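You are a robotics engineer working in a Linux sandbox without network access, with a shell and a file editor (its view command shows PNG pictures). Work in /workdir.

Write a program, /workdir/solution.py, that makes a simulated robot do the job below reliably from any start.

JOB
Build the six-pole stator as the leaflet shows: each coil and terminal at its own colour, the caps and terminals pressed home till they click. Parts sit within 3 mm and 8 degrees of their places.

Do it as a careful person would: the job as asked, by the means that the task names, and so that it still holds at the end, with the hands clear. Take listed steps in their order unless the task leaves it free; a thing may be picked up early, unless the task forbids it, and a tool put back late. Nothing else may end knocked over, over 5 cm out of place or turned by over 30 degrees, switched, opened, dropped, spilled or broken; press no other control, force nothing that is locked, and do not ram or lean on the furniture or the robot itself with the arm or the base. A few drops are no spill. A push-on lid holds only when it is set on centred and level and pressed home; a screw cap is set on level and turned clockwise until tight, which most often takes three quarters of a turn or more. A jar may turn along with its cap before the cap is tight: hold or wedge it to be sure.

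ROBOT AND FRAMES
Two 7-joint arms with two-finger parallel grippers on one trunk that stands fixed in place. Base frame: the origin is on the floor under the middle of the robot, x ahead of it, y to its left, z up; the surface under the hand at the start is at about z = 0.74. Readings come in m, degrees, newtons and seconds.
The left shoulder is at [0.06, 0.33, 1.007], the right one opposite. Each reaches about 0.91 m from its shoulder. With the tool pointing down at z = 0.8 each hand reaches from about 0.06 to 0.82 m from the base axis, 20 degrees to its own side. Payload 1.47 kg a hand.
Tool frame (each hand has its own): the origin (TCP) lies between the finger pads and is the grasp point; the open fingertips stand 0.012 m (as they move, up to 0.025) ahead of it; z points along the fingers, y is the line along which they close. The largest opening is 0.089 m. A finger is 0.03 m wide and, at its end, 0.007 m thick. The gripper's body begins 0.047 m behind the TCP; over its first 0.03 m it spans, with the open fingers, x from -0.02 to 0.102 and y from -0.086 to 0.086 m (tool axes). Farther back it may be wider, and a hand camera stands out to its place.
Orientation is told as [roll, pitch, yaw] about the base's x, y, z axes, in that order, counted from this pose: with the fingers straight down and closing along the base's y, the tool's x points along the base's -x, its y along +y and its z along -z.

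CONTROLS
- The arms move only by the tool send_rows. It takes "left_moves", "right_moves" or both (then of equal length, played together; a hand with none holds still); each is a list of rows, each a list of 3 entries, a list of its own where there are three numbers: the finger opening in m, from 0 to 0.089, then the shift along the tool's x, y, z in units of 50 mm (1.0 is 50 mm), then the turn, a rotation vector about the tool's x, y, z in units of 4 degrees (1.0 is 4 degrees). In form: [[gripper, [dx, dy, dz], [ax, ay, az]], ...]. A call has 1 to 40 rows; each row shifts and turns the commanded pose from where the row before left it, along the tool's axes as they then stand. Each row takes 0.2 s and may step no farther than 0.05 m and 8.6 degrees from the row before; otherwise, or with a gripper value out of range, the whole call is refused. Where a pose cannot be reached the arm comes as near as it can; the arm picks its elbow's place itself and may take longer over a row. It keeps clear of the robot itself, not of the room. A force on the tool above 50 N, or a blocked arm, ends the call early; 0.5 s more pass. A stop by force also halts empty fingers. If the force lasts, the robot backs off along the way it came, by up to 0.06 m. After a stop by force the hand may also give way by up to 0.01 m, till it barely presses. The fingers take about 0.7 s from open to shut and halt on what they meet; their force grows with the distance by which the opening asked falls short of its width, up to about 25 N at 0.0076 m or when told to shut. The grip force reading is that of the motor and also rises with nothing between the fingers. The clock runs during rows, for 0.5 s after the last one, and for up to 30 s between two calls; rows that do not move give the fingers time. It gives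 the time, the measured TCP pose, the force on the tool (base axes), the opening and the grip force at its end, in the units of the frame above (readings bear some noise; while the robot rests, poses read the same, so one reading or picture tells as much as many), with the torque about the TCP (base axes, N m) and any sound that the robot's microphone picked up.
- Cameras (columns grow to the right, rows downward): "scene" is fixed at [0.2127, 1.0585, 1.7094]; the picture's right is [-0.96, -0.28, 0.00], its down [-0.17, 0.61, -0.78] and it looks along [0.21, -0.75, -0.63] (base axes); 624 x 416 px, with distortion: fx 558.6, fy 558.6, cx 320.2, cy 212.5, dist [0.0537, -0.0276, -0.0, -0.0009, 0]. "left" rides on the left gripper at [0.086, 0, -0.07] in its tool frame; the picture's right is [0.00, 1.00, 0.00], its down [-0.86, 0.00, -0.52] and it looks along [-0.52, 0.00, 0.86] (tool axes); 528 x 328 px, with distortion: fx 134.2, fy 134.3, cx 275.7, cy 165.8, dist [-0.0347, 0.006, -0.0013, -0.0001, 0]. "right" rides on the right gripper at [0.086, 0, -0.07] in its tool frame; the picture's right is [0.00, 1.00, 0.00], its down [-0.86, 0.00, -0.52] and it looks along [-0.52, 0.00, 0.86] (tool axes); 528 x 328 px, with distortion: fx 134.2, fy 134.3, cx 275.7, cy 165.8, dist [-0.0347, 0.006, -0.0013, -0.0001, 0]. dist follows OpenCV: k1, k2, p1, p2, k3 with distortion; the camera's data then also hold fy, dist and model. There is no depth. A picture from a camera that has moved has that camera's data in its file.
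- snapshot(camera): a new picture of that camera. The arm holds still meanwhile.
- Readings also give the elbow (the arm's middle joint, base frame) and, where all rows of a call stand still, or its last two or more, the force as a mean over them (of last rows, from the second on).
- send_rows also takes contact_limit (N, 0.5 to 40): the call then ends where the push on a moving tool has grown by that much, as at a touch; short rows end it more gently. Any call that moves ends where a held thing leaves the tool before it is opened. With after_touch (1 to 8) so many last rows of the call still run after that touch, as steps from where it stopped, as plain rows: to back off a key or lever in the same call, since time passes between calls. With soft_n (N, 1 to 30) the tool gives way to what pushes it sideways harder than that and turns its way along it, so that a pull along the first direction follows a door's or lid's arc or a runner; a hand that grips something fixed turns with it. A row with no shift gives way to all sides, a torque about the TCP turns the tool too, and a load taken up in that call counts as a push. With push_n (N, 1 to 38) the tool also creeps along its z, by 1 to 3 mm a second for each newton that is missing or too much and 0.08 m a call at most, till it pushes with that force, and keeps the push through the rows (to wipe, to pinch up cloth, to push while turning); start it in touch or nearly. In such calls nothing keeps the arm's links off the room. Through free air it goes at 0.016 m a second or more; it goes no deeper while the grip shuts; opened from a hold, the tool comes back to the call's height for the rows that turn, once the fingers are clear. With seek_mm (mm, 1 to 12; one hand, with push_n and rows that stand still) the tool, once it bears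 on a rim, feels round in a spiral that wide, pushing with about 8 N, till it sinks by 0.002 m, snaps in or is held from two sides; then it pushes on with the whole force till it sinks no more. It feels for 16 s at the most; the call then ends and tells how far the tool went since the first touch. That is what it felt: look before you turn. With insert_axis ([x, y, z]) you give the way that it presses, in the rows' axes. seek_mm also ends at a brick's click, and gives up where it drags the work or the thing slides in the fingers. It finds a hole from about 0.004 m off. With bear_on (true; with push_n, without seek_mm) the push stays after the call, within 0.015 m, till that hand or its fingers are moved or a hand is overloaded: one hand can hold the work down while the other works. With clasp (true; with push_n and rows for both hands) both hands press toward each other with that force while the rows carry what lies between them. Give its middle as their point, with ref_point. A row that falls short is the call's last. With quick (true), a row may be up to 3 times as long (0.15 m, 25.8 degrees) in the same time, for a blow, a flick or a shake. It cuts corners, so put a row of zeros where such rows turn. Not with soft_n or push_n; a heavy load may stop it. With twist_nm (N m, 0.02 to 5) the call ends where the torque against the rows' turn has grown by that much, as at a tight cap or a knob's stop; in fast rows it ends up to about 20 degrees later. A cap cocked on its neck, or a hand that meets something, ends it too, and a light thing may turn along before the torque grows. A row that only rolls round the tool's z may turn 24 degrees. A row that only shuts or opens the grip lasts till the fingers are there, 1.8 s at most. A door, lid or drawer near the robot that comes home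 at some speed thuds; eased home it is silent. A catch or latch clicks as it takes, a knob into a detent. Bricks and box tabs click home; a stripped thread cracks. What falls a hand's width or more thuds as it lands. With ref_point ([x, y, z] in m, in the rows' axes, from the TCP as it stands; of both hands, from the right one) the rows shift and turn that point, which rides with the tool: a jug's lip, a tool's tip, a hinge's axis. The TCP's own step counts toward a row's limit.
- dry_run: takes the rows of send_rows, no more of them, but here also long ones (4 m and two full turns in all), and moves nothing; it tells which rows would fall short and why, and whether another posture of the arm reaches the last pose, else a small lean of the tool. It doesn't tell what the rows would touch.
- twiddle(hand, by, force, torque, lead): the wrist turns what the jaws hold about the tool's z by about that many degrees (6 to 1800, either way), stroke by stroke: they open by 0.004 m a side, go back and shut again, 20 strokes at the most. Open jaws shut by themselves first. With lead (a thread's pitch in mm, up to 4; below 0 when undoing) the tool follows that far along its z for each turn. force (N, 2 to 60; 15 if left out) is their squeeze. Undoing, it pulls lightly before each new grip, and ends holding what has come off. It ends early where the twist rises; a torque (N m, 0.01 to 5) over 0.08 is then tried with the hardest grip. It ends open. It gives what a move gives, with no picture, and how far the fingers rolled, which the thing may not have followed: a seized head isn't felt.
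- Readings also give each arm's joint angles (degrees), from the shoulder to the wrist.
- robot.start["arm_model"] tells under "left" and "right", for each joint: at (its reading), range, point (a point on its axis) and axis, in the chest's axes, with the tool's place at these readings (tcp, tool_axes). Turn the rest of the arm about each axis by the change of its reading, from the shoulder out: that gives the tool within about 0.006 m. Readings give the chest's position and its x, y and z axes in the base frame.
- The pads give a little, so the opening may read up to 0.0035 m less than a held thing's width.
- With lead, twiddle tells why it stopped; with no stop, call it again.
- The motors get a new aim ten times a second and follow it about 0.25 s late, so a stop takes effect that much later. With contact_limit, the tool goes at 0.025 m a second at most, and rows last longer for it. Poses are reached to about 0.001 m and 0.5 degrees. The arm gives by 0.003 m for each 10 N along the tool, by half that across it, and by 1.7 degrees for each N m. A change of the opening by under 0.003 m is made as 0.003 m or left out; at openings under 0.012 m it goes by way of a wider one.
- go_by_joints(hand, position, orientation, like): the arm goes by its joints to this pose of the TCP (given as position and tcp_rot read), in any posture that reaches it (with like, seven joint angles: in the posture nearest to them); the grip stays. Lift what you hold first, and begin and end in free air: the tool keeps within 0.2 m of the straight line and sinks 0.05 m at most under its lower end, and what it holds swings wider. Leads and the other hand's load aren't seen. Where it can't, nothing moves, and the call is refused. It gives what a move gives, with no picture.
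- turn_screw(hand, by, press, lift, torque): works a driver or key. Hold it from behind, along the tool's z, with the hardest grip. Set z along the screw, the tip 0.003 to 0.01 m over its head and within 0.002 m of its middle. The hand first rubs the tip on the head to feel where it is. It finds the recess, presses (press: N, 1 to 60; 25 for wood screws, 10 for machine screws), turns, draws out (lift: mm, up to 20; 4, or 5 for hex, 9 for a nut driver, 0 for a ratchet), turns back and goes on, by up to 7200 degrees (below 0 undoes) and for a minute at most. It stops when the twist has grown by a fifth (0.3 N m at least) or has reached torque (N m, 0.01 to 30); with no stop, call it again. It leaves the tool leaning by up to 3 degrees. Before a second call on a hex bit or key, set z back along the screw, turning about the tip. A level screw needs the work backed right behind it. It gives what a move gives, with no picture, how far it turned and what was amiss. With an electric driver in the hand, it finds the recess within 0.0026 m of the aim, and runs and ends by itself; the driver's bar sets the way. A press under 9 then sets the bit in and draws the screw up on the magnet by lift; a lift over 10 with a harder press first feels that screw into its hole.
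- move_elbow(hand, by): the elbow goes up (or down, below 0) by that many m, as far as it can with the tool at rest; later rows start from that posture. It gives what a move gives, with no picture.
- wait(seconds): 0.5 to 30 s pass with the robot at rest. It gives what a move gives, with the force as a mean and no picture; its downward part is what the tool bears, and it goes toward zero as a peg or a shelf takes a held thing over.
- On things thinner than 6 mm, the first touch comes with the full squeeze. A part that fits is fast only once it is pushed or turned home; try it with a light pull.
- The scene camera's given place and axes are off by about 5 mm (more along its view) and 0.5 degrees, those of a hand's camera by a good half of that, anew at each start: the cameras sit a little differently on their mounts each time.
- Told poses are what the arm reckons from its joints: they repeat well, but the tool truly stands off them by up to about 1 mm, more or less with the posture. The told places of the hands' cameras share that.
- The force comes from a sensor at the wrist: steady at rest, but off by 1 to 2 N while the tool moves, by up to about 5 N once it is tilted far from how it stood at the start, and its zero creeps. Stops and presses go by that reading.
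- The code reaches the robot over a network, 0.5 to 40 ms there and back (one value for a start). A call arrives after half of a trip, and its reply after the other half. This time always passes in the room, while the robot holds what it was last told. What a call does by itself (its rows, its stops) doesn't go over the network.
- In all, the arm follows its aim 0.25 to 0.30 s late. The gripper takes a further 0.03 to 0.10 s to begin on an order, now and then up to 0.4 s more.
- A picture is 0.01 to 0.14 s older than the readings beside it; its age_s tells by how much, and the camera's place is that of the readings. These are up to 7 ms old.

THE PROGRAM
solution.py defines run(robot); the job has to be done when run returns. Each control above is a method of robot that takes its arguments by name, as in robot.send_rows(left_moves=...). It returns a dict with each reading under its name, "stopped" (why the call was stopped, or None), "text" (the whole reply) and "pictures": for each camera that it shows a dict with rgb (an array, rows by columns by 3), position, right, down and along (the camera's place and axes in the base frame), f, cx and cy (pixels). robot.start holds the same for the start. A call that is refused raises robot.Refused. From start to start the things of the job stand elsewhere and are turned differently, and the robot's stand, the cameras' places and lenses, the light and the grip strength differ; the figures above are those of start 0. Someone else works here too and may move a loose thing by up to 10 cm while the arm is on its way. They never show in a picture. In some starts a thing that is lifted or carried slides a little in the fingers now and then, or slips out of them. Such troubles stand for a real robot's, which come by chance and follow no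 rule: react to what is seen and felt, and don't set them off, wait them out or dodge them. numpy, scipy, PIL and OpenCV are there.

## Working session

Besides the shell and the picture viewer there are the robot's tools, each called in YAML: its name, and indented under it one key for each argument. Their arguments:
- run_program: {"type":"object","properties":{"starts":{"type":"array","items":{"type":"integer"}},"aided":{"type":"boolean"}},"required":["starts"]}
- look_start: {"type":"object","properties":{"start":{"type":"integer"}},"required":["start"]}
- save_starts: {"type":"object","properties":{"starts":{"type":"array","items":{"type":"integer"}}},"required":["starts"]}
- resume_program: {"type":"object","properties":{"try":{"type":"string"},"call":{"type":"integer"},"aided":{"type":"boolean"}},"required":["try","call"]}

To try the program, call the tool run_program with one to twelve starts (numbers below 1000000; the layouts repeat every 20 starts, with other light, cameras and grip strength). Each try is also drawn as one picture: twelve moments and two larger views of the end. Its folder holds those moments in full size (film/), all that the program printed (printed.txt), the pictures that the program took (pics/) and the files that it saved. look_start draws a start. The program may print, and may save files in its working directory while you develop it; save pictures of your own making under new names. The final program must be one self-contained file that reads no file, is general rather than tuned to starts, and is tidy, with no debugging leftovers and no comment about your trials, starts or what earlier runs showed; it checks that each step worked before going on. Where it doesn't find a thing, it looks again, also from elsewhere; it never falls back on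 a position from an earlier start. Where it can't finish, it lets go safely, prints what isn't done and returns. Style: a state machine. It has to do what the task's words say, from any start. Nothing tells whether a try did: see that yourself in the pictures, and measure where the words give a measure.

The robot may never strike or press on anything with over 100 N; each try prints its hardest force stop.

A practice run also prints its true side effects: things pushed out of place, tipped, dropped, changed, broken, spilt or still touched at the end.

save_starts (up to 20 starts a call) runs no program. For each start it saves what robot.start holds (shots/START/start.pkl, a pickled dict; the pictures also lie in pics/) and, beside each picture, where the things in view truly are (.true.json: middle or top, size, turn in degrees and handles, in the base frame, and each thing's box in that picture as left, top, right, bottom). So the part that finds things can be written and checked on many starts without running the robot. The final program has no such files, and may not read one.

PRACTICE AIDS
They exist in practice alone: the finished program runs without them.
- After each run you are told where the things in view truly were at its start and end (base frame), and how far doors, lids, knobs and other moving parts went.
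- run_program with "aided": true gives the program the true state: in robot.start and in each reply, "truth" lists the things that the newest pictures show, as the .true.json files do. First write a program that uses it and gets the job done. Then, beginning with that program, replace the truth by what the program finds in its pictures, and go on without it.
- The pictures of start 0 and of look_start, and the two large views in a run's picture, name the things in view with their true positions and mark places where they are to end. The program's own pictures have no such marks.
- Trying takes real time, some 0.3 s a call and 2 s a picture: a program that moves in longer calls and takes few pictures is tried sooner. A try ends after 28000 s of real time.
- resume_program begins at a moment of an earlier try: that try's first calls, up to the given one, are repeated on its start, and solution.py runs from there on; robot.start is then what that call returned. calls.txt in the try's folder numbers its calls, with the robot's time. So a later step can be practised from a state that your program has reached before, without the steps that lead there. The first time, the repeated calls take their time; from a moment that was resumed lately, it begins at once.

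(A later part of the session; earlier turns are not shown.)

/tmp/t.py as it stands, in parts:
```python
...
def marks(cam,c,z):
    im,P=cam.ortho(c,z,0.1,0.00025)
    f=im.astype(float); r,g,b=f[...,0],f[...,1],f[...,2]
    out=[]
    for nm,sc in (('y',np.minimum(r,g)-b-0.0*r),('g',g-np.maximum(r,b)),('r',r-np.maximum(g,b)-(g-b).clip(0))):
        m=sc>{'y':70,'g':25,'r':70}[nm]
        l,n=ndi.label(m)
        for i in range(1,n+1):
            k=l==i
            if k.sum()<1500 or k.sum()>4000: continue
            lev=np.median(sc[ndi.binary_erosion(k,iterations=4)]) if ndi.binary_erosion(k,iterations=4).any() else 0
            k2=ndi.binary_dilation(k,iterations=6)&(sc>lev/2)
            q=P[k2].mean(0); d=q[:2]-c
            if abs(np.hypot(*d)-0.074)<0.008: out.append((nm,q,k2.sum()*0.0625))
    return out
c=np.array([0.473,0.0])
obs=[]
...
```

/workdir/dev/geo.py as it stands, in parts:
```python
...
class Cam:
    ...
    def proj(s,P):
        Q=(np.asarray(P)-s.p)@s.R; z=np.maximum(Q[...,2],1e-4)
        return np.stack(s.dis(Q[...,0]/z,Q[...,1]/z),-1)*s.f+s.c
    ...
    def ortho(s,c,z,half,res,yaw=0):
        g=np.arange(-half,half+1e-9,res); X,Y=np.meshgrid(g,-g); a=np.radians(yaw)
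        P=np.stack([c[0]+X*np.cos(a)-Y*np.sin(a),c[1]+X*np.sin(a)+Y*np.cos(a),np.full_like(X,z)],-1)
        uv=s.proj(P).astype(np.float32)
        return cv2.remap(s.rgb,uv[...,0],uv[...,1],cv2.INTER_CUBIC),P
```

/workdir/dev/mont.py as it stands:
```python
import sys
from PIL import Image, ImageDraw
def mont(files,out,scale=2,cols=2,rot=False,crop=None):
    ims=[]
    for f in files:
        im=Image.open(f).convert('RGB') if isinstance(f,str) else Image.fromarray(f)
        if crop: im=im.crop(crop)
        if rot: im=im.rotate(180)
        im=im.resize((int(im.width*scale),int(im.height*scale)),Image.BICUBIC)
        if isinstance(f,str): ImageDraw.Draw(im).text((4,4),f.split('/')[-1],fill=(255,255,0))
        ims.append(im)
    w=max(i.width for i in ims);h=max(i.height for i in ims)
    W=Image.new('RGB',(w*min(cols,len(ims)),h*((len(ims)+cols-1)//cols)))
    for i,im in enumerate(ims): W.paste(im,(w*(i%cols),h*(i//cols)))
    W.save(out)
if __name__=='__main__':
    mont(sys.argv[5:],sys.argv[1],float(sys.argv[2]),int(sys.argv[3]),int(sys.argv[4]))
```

View /tmp/a.png

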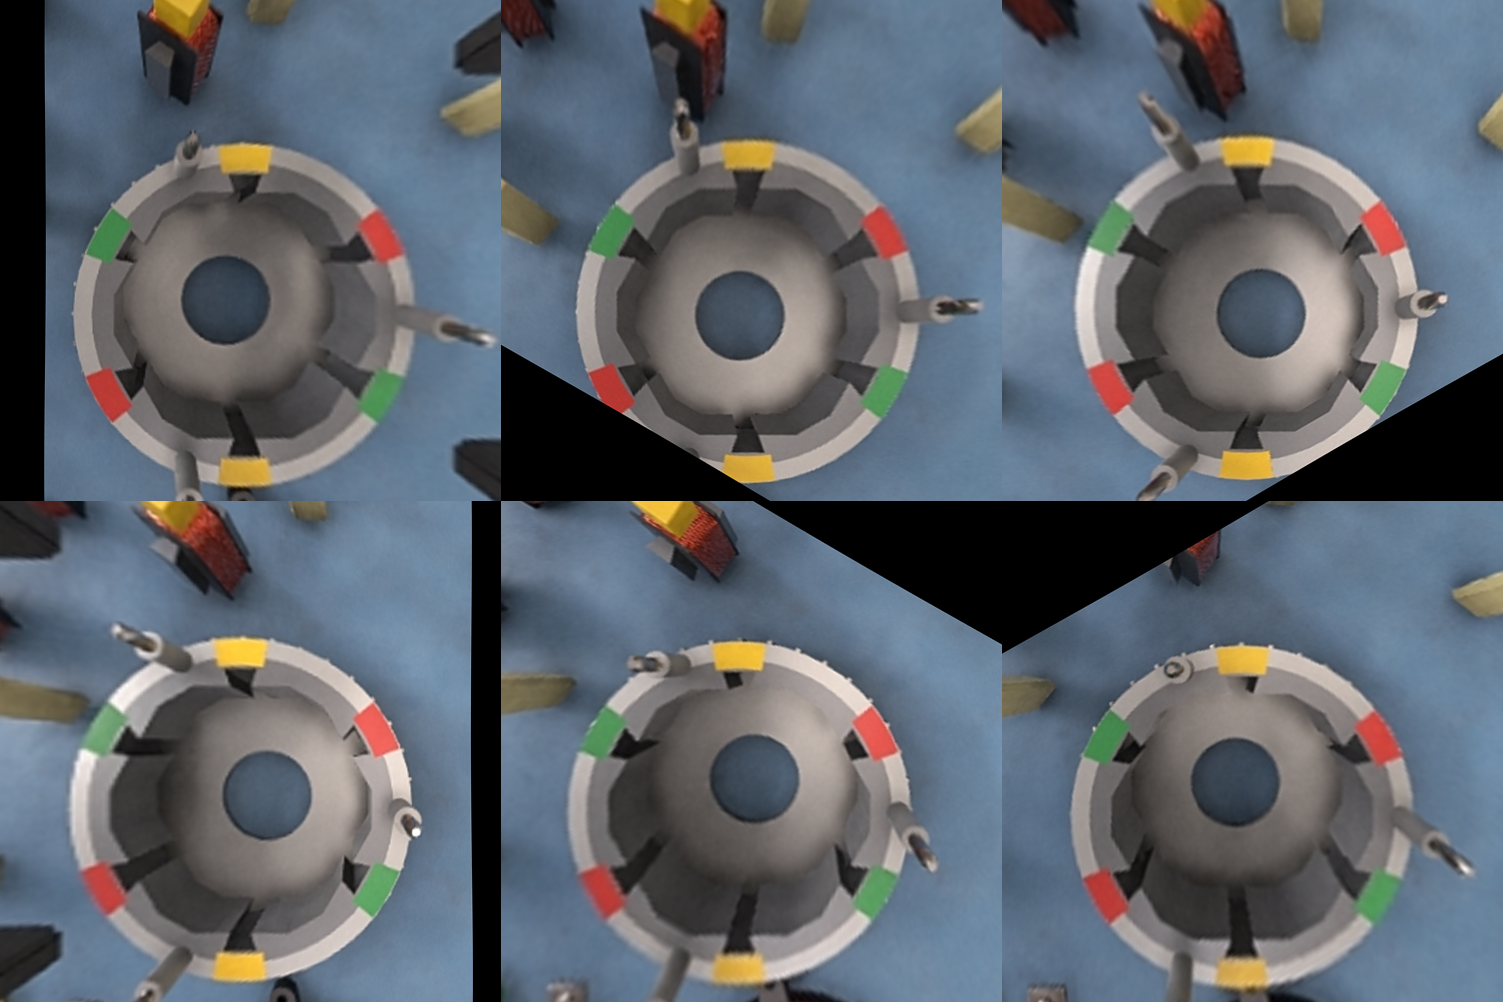

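```bash
cd /workdir && sed -i 's/c=np.array(\[0.473,0.0\])/c=np.array([0.470,-0.030])/; s/k.sum()<1500 or k.sum()>4000/k.sum()<4000 or k.sum()>7000/; s/-0.074)<0.008/-0.078)<0.008/' /tmp/t.py && python3 /tmp/t.py
```

```text
0 [('y', 90, np.float64(76.1), 314), ('y', -90, np.float64(81.0), 323), ('g', 151, np.float64(77.2), 317), ('g', -32, np.float64(79.7), 306), ('r', 28, np.float64(77.2), 315), ('r', -148, np.float64(79.6), 323)]
1 [('y', 89, np.float64(77.9), 319), ('y', -89, np.float64(78.9), 308), ('g', 150, np.float64(77.2), 313), ('g', -30, np.float64(79.9), 310), ('r', 29, np.float64(79.2), 317), ('r', -150, np.float64(77.6), 306)]
2 [('y', 90, np.float64(79.8), 319), ('y', -90, np.float64(77.5), 326), ('g', 149, np.float64(78.8), 307), ('g', -29, np.float64(78.2), 313), ('r', 31, np.float64(79.4), 321), ('r', -151, np.float64(77.9), 321)]
3 [('y', 91, np.float64(79.6), 313), ('y', -92, np.float64(77.7), 314), ('g', 150, np.float64(80.5), 305), ('g', -30, np.float64(76.5), 317), ('r', 31, np.float64(77.3), 325), ('r', -151, np.float64(79.6), 311)]
4 [('y', 92, np.float64(77.9), 317), ('g', 151, np.float64(80.9), 302), ('g', -32, np.float64(76.1), 305), ('r', 31, np.float64(75.4), 325), ('r', -151, np.float64(81.2), 312)]
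5 [('y', 91, np.float64(75.7), 317), ('g', 152, np.float64(79.0), 315), ('g', -33, np.float64(77.6), 313), ('r', 29, np.float64(75.2), 327), ('r', -149, np.float64(81.5), 316)]
6 [('y', 92, np.float64(76.5), 301), ('g', 152, np.float64(79.2), 299), ('g', -32, np.float64(75.0), 298), ('r', 30, np.float64(74.6), 316), ('r', -151, np.float64(79.8), 307)]
7 [('y', 90, np.float64(78.9), 304), ('y', -90, np.float64(75.8), 301), ('g', 149, np.float64(78.1), 285), ('g', -29, np.float64(76.3), 292), ('r', 31, np.float64(77.9), 313), ('r', -151, np.float64(76.5), 308)]
8 [('y', 89, np.float64(75.5), 304), ('y', -89, np.float64(78.9), 302), ('g', 151, np.float64(75.9), 303), ('g', -31, np.float64(78.5), 294), ('r', 28, np.float64(76.7), 313), ('r', -149, np.float64(77.6), 308)]
9 [('y', 88, np.float64(75.3), 295), ('y', -89, np.float64(77.1), 298), ('g', 149, np.float64(73.9), 298), ('g', -30, np.float64(78.1), 288), ('r', 28, np.float64(77.2), 299), ('r', -149, np.float64(74.8), 301)]
10 [('y', 89, np.float64(72.9), 294), ('g', 152, np.float64(74.2), 293), ('g', -33, np.float64(77.7), 294), ('r', 27, np.float64(74.9), 307), ('r', -148, np.float64(77.3), 293)]
11 [('y', 91, np.float64(73.3), 294), ('g', 152, np.float64(76.6), 280), ('g', -33, np.float64(75.6), 285), ('r', 28, np.float64(72.6), 304), ('r', -150, np.float64(79.0), 290)]
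12 [('y', 92, np.float64(75.7), 290), ('y', -93, np.float64(77.0), 289), ('g', 151, np.float64(78.6), 277), ('g', -32, np.float64(73.6), 298), ('r', 31, np.float64(72.8), 303), ('r', -151, np.float64(79.0), 288)]
13 [('y', 91, np.float64(78.0), 292), ('y', -92, np.float64(74.6), 302), ('g', 149, np.float64(78.5), 280), ('g', -30, np.float64(73.7), 295), ('r', 32, np.float64(75.6), 299), ('r', -152, np.float64(77.0), 298)]
14 [('y', 89, np.float64(78.2), 295), ('y', -90, np.float64(74.3), 303), ('g', 148, np.float64(76.8), 289), ('g', -29, np.float64(75.8), 290), ('r', 31, np.float64(77.6), 295), ('r', -152, np.float64(74.9), 305)]
15 [('y', 90, np.float64(77.4), 290), ('y', -91, np.float64(74.1), 290), ('g', 149, np.float64(76.7), 288), ('g', -30, np.float64(74.5), 277), ('r', 31, np.float64(76.1), 299), ('r', -152, np.float64(75.4), 294)]
16 [('y', 92, np.float64(74.2), 286), ('g', 151, np.float64(76.9), 286), ('g', -33, np.float64(74.3), 286), ('r', 30, np.float64(72.6), 298)]
17 [('g', 151, np.float64(73.3), 297), ('g', -32, np.float64(77.2), 278), ('r', 28, np.float64(75.6), 298), ('r', -148, np.float64(75.4), 292)]
[ 0.47   -0.0299] 30.77809416430473 [0.075  0.7917] 
L [ 1.3901 -2.0077  4.4281] [-0.1063  0.3915 -0.8441] R [-0.2716 -3.3704 -0.5504] [-0.4317  0.4611 -1.0976] [0. 0. 0.]
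rms 0.33563367906781877 0.21116386284099775
0 [-0.43  0.16] [0.25 0.24] | 1 [-0.33 -0.7 ] [0.35 0.41] | 2 [ 0.19 -0.33] [0.16 0.16] | 3 [0.13 0.03] [0.25 0.09] | 4 [0.3  0.31] [0.2  0.17] | 5 [0.05 0.28] [0.21 0.15] | 6 [0.07 0.3 ] [0.09 0.09] | 7 [ 0.2  -0.03] [0.09 0.12] | 8 [-0.21 -0.09] [0.05 0.14] | 9 [ 0.44 -0.08] [0.18 0.14] | 10 [ 0.24 -0.32] [0.18 0.14] | 11 [-0.11 -0.29] [0.17 0.16] | 12 [-0.44  0.07] [0.09 0.18] | 13 [-0.11  0.45] [0.16 0.12] | 14 [0.06 0.22] [0.08 0.13] | 15 [0.05 0.23] [0.13 0.11] | 16 [-0.34 -0.26] [0.09 0.17] | 17 [ 0.3  -0.46] [0.2  0.28] | 
[ 0.4691 -0.0303] 29.284165011628232 [0.0763 0.792 ] 
L [ 2.1407 -2.1403  4.0098] [ 0.3735 -0.4847  0.4583] R [ 0.5304 -3.4177 -1.0066] [ 0.0915 -0.4156  0.2146] [-0.0127 -0.6933 -1.9194]
rms 0.3187552632158284 0.20811123304684287
0 [-0.43  0.21] [0.2  0.31] | 1 [-0.34 -0.62] [0.3  0.32] | 2 [ 0.2 -0.3] [0.12 0.15] | 3 [ 0.13 -0.03] [0.19 0.12] | 4 [0.26 0.27] [0.17 0.22] | 5 [0.03 0.28] [0.17 0.21] | 6 [0.03 0.31] [0.05 0.1 ] | 7 [ 0.21 -0.04] [0.07 0.09] | 8 [-0.22  0.02] [0.05 0.12] | 9 [ 0.38 -0.07] [0.18 0.09] | 10 [ 0.17 -0.36] [0.19 0.11] | 11 [-0.16 -0.31] [0.22 0.13] | 12 [-0.46  0.02] [0.09 0.15] | 13 [-0.08  0.44] [0.17 0.14] | 14 [0.09 0.19] [0.09 0.15] | 15 [0.05 0.3 ] [0.15 0.12] | 16 [-0.36 -0.18] [0.13 0.17] | 17 [ 0.25 -0.38] [0.19 0.2 ] | 
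```

```bash
cd /workdir && cat >> dev/geo.py <<'E'
def grid(im,half,res,step=0.005,scale=1):
    im=im.copy(); n=im.shape[0]
    k=int(half/step)
    for i in range(-k,k+1):
        p=int(round((half+i*step)/res))
        for j in range(-k,k+1):
            q=int(round((half+j*step)/res))
            cv2.circle(im,(p,q),2 if (i%2==0 and j%2==0) else 1,(0,255,255) if i and j else (255,255,255),-1)
    return im
E
cat > /tmp/t2.py <<'E'
import sys; sys.path.insert(0,'/workdir/dev')
from geo import *
from mont import mont
S=pickle.load(open('/workdir/runs/004_start1/shots.pkl','rb'))
cl=np.r_[np.array([1.77,-2.1,4.4])*1e-3,np.radians([0.13,0.0,-0.2])]
cr=np.r_[np.array([0.13,-3.4,-0.6])*1e-3,np.radians([-0.2,0.05,-0.45])]
C=[Cam(s['pic'],cl if s['cam']=='left' else cr) for s in S]
ims=[]
for i,c,z,yaw in [(14,[0.299,0.354],0.808,-151),(14,[0.299,0.354],0.794,-151),(14,[0.299,0.354],0.787,-151),(20,[0.643,0.364],0.8075,112),(20,[0.643,0.364],0.794,112),(2,[0.470+0.068*np.cos(np.radians(150)),-0.03+0.068*np.sin(np.radians(150))],0.792,150)]:
    ims.append(grid(C[i].ortho(c,z,0.025,0.0001,yaw)[0],0.025,0.0001))
mont(ims,'/tmp/a.png',1.2,3)
E
python3 /tmp/t2.py
```

```text
(no output)
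```

View /tmp/a.png

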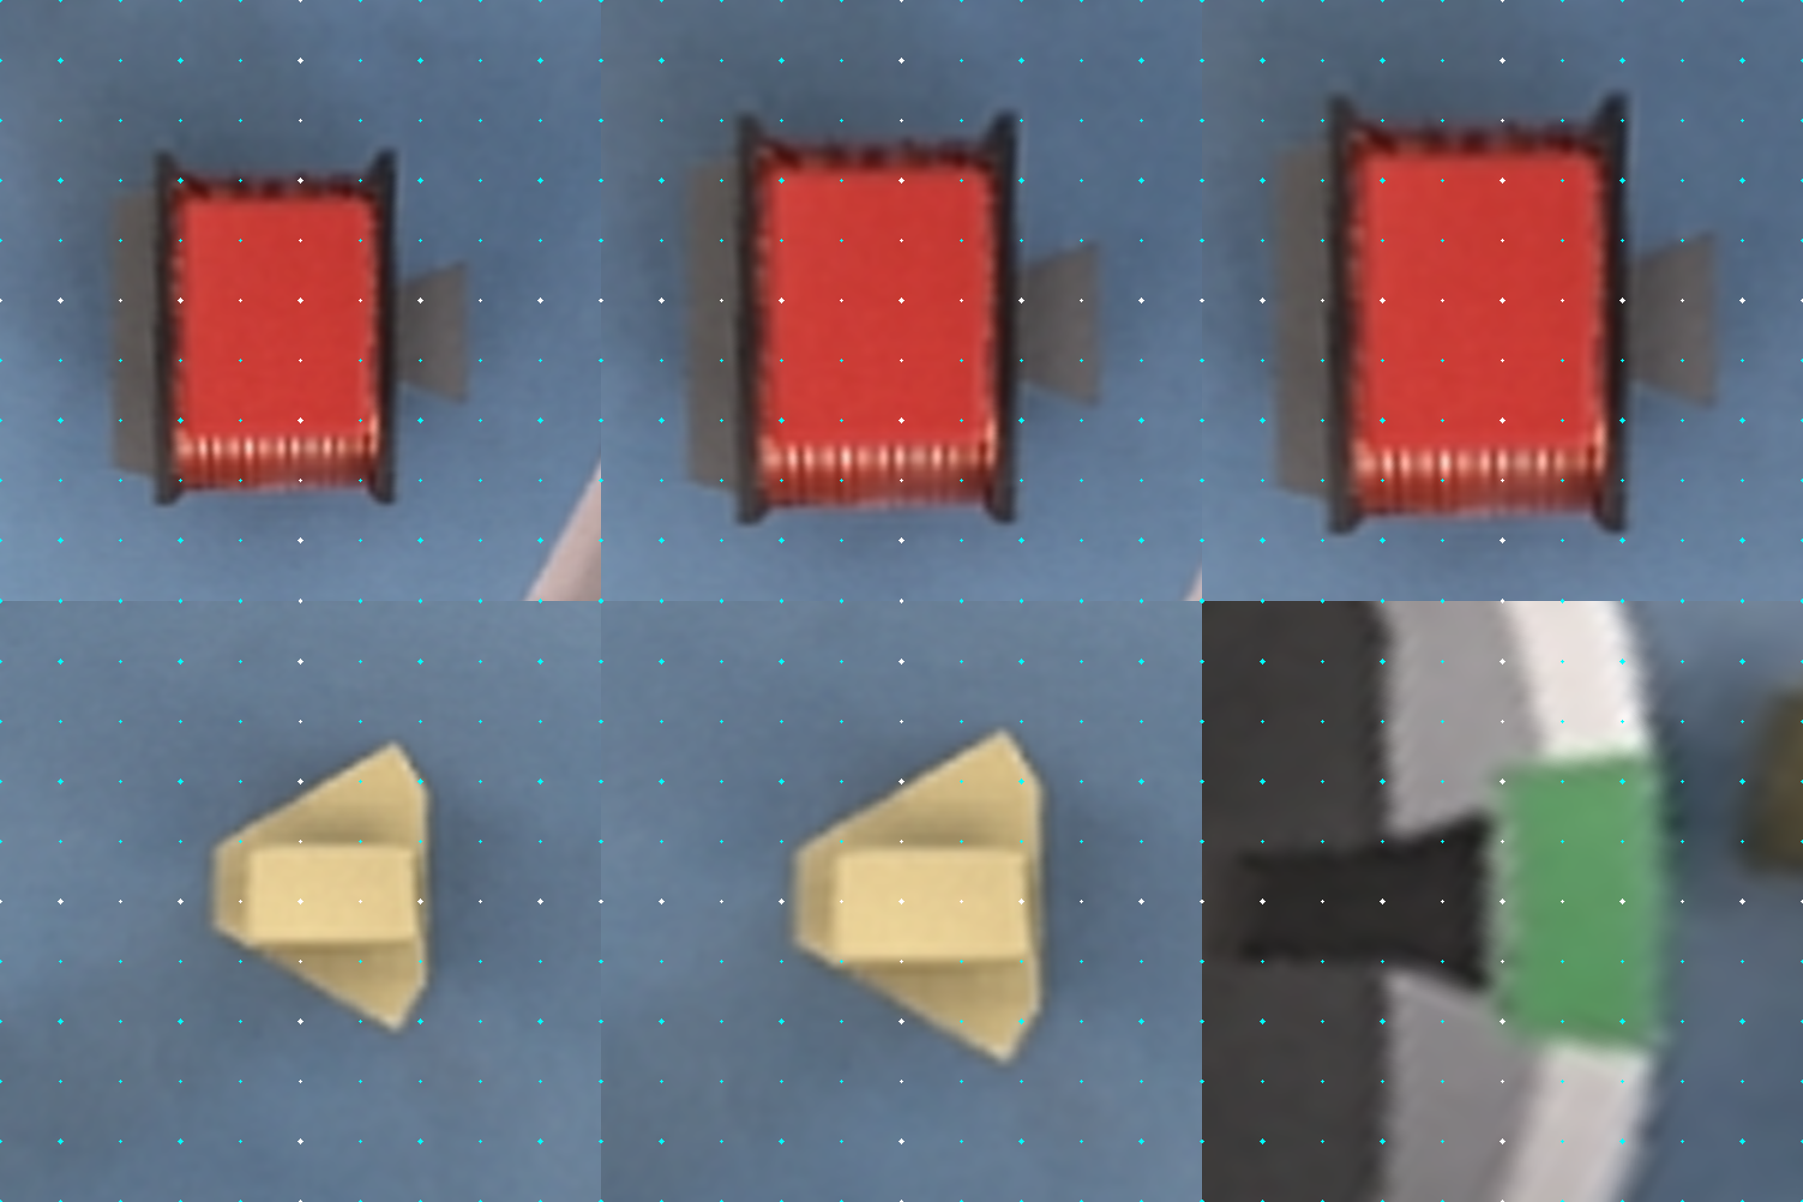

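```bash
cd /workdir && cat > dev/fit.py <<'E'
from geo import *
MM=1e-3
def box(x0,x1,y): return [(x0,-y),(x1,-y),(x1,y),(x0,y)]
def circle(r,c=(0,0),n=24,a0=0,a1=None):
    a=np.linspace(0,2*np.pi,n,endpoint=False) if a1 is None else np.radians(np.linspace(a0,a1,n))
    return np.c_[c[0]+r*np.cos(a),c[1]+r*np.sin(a)]
class Model:
    """solids: (outline,z0,z1[,top outline]); lines: (pts2d, z, closed)"""
    def __init__(s,solids=(),lines=(),gap=1.2,like=None,hidden=()):
        A,B,N1,N2,SH,ID=[],[],[],[],[],[]; s.planes=[]
        for k,so in enumerate(list(solids)+list(hidden)):
            o=np.array(so[0],float); t=np.array(so[3],float) if len(so)>3 else o; n=len(o)
            lo=np.c_[o,np.full(n,so[1])]; hi=np.c_[t,np.full(n,so[2])]
            side=np.cross(np.roll(lo,-1,0)-lo,hi-lo); side/=np.linalg.norm(side,axis=1)[:,None]
            up=np.tile([0,0,1.],(n,1))
            s.planes.append(np.r_[np.c_[side,-(side*lo).sum(1)*MM],[[0,0,1,-so[2]*MM],[0,0,-1,so[1]*MM]]])
            if k>=len(solids): continue
            A+=[lo,hi,lo]; B+=[np.roll(lo,-1,0),np.roll(hi,-1,0),hi]; N1+=[side]*3; N2+=[-up,up,np.roll(side,1,0)]; ID+=[k]*(3*n)
        for k,(pts,z,closed) in enumerate(lines):
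            p=np.c_[pts,np.full(len(pts),z)]; a,b=(p,np.roll(p,-1,0)) if closed else (p[:-1],p[1:])
            up=np.tile([0,0,1.],(len(a),1)); A+=[a];B+=[b];N1+=[up];N2+=[up]; ID+=[100+k]*len(a)
        A,B,N1,N2=(np.concatenate(v) for v in (A,B,N1,N2)); ID=np.array(ID)
        L=np.linalg.norm(B-A,axis=1)
        if like is None:
            e,t=[],[]
            for i,l in enumerate(L):
                m=max(1,int((l-1.6)/gap)+1); e+=[i]*m; t+=list(0.5+(np.arange(m)-(m-1)/2)*gap/l)
            s.e=np.array(e); s.t=np.array(t)
        else: s.e,s.t=like.e,like.t
        e=s.e; s.P=(A[e]+(B-A)[e]*s.t[:,None])*MM; s.T=((B-A)/L[:,None])[e]; s.N1=N1[e]; s.N2=N2[e]; s.id=ID[e]
        s.sharp=((s.N1*s.N2).sum(1)<0.9)|(s.id>=100)
    def visible(s,eye):
        d=eye-s.P; d/=np.linalg.norm(d,axis=1)[:,None]
        f1=(s.N1*d).sum(1)>0; f2=(s.N2*d).sum(1)>0
        ok=(f1!=f2)|(f1&f2&s.sharp)
        i=np.flatnonzero(ok); ok[i]=~s.blocked(s.P[i]+d[i]*0.0003,eye)
        return ok,f1!=f2
    def blocked(s,P,eye):
        out=np.zeros(len(P),bool); D=eye-P
        for pl in s.planes:
            a=P@pl[:,:3].T+pl[:,3]+2e-5; b=D@pl[:,:3].T
            with np.errstate(divide='ignore',invalid='ignore'): t=-a/b
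            t0=np.where(b<0,t,0).max(1).clip(0); t1=np.where(b>0,t,1).min(1)
            out|=t0<t1
        return out
def pose(x,y,z,yaw): return np.array([x,y,z]),Rot.from_euler('z',yaw).as_matrix()
def measure(cam,model,p,R,reach=2.0,mask=None):
    """edge points matched: index, uv found, normal, strength"""
    ok,sil=model.visible((cam.p-p)@R); i=np.flatnonzero(ok)
    W=model.P[i]@R.T+p; uv=cam.proj(W); t=cam.proj(W+model.T[i]@R.T*1e-3)-uv
    ln=np.linalg.norm(t,axis=1); t/=ln[:,None]+1e-9; n=np.c_[-t[:,1],t[:,0]]
    h,w=cam.rgb.shape[:2]; k=(uv[:,0]>4)&(uv[:,0]<w-5)&(uv[:,1]>4)&(uv[:,1]<h-5)&(ln>0.2)
    if mask is not None: k&=~mask[uv[:,1].round().astype(int).clip(0,h-1),uv[:,0].round().astype(int).clip(0,w-1)]
    i,uv,t,n,ln=i[k],uv[k],t[k],n[k],ln[k]
    if not len(i): return i,uv,n,np.zeros(0),uv
    s=np.arange(-reach-0.75,reach+0.76,0.25)
    img=cam.rgb.astype(np.float32); prof=0
    for o in (-0.5,0.5):
        q=(uv[:,None]+s[None,:,None]*n[:,None]+o*t[:,None]).astype(np.float32)
        prof=prof+cv2.remap(img,q[...,0],q[...,1],cv2.INTER_CUBIC)/2
    g=np.linalg.norm(prof[:,4:]-prof[:,:-4],axis=2); sg=s[2:-2]
    pk=(g[:,1:-1]>=g[:,:-2])&(g[:,1:-1]>g[:,2:])
    sc=np.where(pk,g[:,1:-1]*np.exp(-0.5*(sg[1:-1]/(0.6*reach))**2),0); j=sc.argmax(1)+1; r=np.arange(len(i))
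    a,b,c=g[r,j-1],g[r,j],g[r,j+1]; off=sg[j]+0.25*0.5*(a-c)/np.minimum(a-2*b+c,-1e-6)
    st=np.where(sc.max(1)>0,b,0)
    wt=np.clip((st-8)/25,0,1)*np.sqrt(np.minimum(ln,1))
    return i,uv+n*np.where(wt>0,off,0)[:,None],n,wt,uv
def overlay(cam,items,scale=6,pad=12,mask=None):
    pts=[]
    for model,p,R in items:
        i,f,n,w,uv=measure(cam,model,p,R,1.5,mask); pts.append((uv,w))
    a=np.concatenate([u for u,w in pts]); lo=np.maximum(a.min(0)-pad,0).astype(int); hi=(a.max(0)+pad).astype(int)
    im=cv2.resize(cam.rgb[lo[1]:hi[1],lo[0]:hi[0]],None,fx=scale,fy=scale,interpolation=cv2.INTER_CUBIC)
    for uv,w in pts:
        for q,ww in zip(uv,w):
            cv2.circle(im,tuple(((q-lo+0.5)*scale-0.5).round().astype(int).tolist()),1,(0,255,0) if ww>0.3 else (255,0,255),-1)
    return im[::-1,::-1].copy()
def rot2(pts,deg):
    a=np.radians(deg); return np.array(pts)@np.array([[np.cos(a),np.sin(a)],[-np.sin(a),np.cos(a)]])
DIM=dict(
 coil=dict(tx=8,ty=10,top=68,fo=11.5,fi=10,fy=17,fz=54,sx=16.5,sy0=14.2,sy1=15.3,sz0=6,sz1=47,dx=19.5,dy0=4.5,dy1=7.2,dz0=6,dz1=47),
 wedge=dict(tx=7,ty=4,top=67.5,z=54,x0=-11,y0=3.7,x1=6.5,y1=13.6,x2=9.3,y2=9),
 house=dict(z=52,m0=68.5,m1=82,ma=8.7,ro=82,ri=72,yz=52,fl=58.5,g0=5.4,g1=7.8,gx=67.3,hr=30,hz=6,sr=78,sa=110,pr=5,pz=77,qr=2.6,qz=95),
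 ring=dict(z=10,ro=58,ri=40,sr=49,sa=28,so=8,sz=14,si=2.7,er=78,ea=110,eo=8,eh=3.2,ez=6,c1=43.5,c2=49,c3=54.5,cw=1.7),
 cap=dict(r=7.5,z=12.5,r2=6,z2=15),
)
def build(name,d,like=None):
    g=type('D',(),d)
    if name=='coil':
        return Model([(box(-g.tx,g.tx,g.ty),g.fz-1,g.top),(box(g.fi,g.fo,g.fy),0,g.fz),(box(-g.fo,-g.fi,g.fy),0,g.fz),
          ([(-g.sx,-g.sy0),(-g.fo,-g.sy1),(-g.fo,g.sy1),(-g.sx,g.sy0)],g.sz0,g.sz1),([(g.fo,-g.dy0),(g.dx,-g.dy1),(g.dx,g.dy1),(g.fo,g.dy0)],g.dz0,g.dz1)],
          hidden=[(box(-g.fi,g.fi,15.5),4,g.fz-4),(box(-g.fi,g.fi,12),1,g.fz-0.5)],like=like)
    if name=='wedge':
        return Model([(box(-g.tx,g.tx,g.ty),g.z,g.top),([(g.x0,-g.y0),(g.x1,-g.y1),(g.x2,-g.y2),(g.x2,g.y2),(g.x1,g.y1),(g.x0,g.y0)],0,g.z)],like=like)
    if name=='cap':
        return Model([(circle(g.r),0,g.z),(circle(g.r),g.z,g.z2,circle(g.r2))],like=like)
    if name=='house':
        lines=[];sol=[]
        for k in range(6):
            a=30+60*k
            lines.append((np.r_[circle(g.m0,n=5,a0=a-g.ma,a1=a+g.ma),circle(g.m1,n=5,a0=a+g.ma,a1=a-g.ma)],g.z,True))
            lines.append((circle(g.ro,n=10,a0=a+11,a1=a+49),g.z,False))
            lines.append((circle(g.ri,n=10,a0=a+11,a1=a+49),g.z,False))
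            for sg in (1,-1):
                lines.append((rot2([(g.gx,sg*g.g1),(g.fl,sg*g.g0),(g.fl,sg*15)],a),g.yz,False))
        lines.append((circle(g.hr,n=48),g.hz,True))
        for a in (0,g.sa,-g.sa):
            c=rot2([g.sr,0],a); sol+=[(circle(g.pr,c),g.z,g.pz),(circle(g.qr,c),g.pz,g.qz)]
        return Model(sol,lines,like=like,gap=2)
    if name=='ring':
        lines=[(circle(g.ro,n=72),g.z,True),(circle(g.ri,n=72),g.z,True)];sol=[]
        for a in (-g.sa,0,g.sa):
            c=rot2([g.sr,0],180+a); sol.append((circle(g.so,c),g.z,g.sz))
        for a in (0,g.ea,-g.ea):
            lines.append((rot2(np.r_[[(62,-g.eo)],circle(g.eo,(g.er,0),9,-90,90),[(62,g.eo)]],a),g.ez,False))
            lines.append((rot2(circle(g.eh,(g.er,0),12),a),g.ez,True))
        return Model(sol,lines,like=like,gap=2)
E
cat > /tmp/t2.py <<'E'
import sys; sys.path.insert(0,'/workdir/dev')
from fit import *
from mont import mont
S=pickle.load(open('/workdir/runs/004_start1/shots.pkl','rb'))
cl=np.r_[np.array([1.77,-2.1,4.4])*1e-3,np.radians([0.13,0.0,-0.2])]
cr=np.r_[np.array([0.13,-3.4,-0.6])*1e-3,np.radians([-0.2,0.05,-0.45])]
C=[Cam(s['pic'],cl if s['cam']=='left' else cr) for s in S]
H=build('house',DIM['house']); Rg=build('ring',DIM['ring'])
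mont([overlay(C[i],[(H,*pose(0.4696,-0.030,0.74,0))],4) for i in (0,3)]+[overlay(C[i],[(Rg,*pose(0.494,-0.230,0.74,np.radians(-10)))],4) for i in (33,35)],'/tmp/a.png',1,2)
E
python3 /tmp/t2.py
```

```text
(no output)
```

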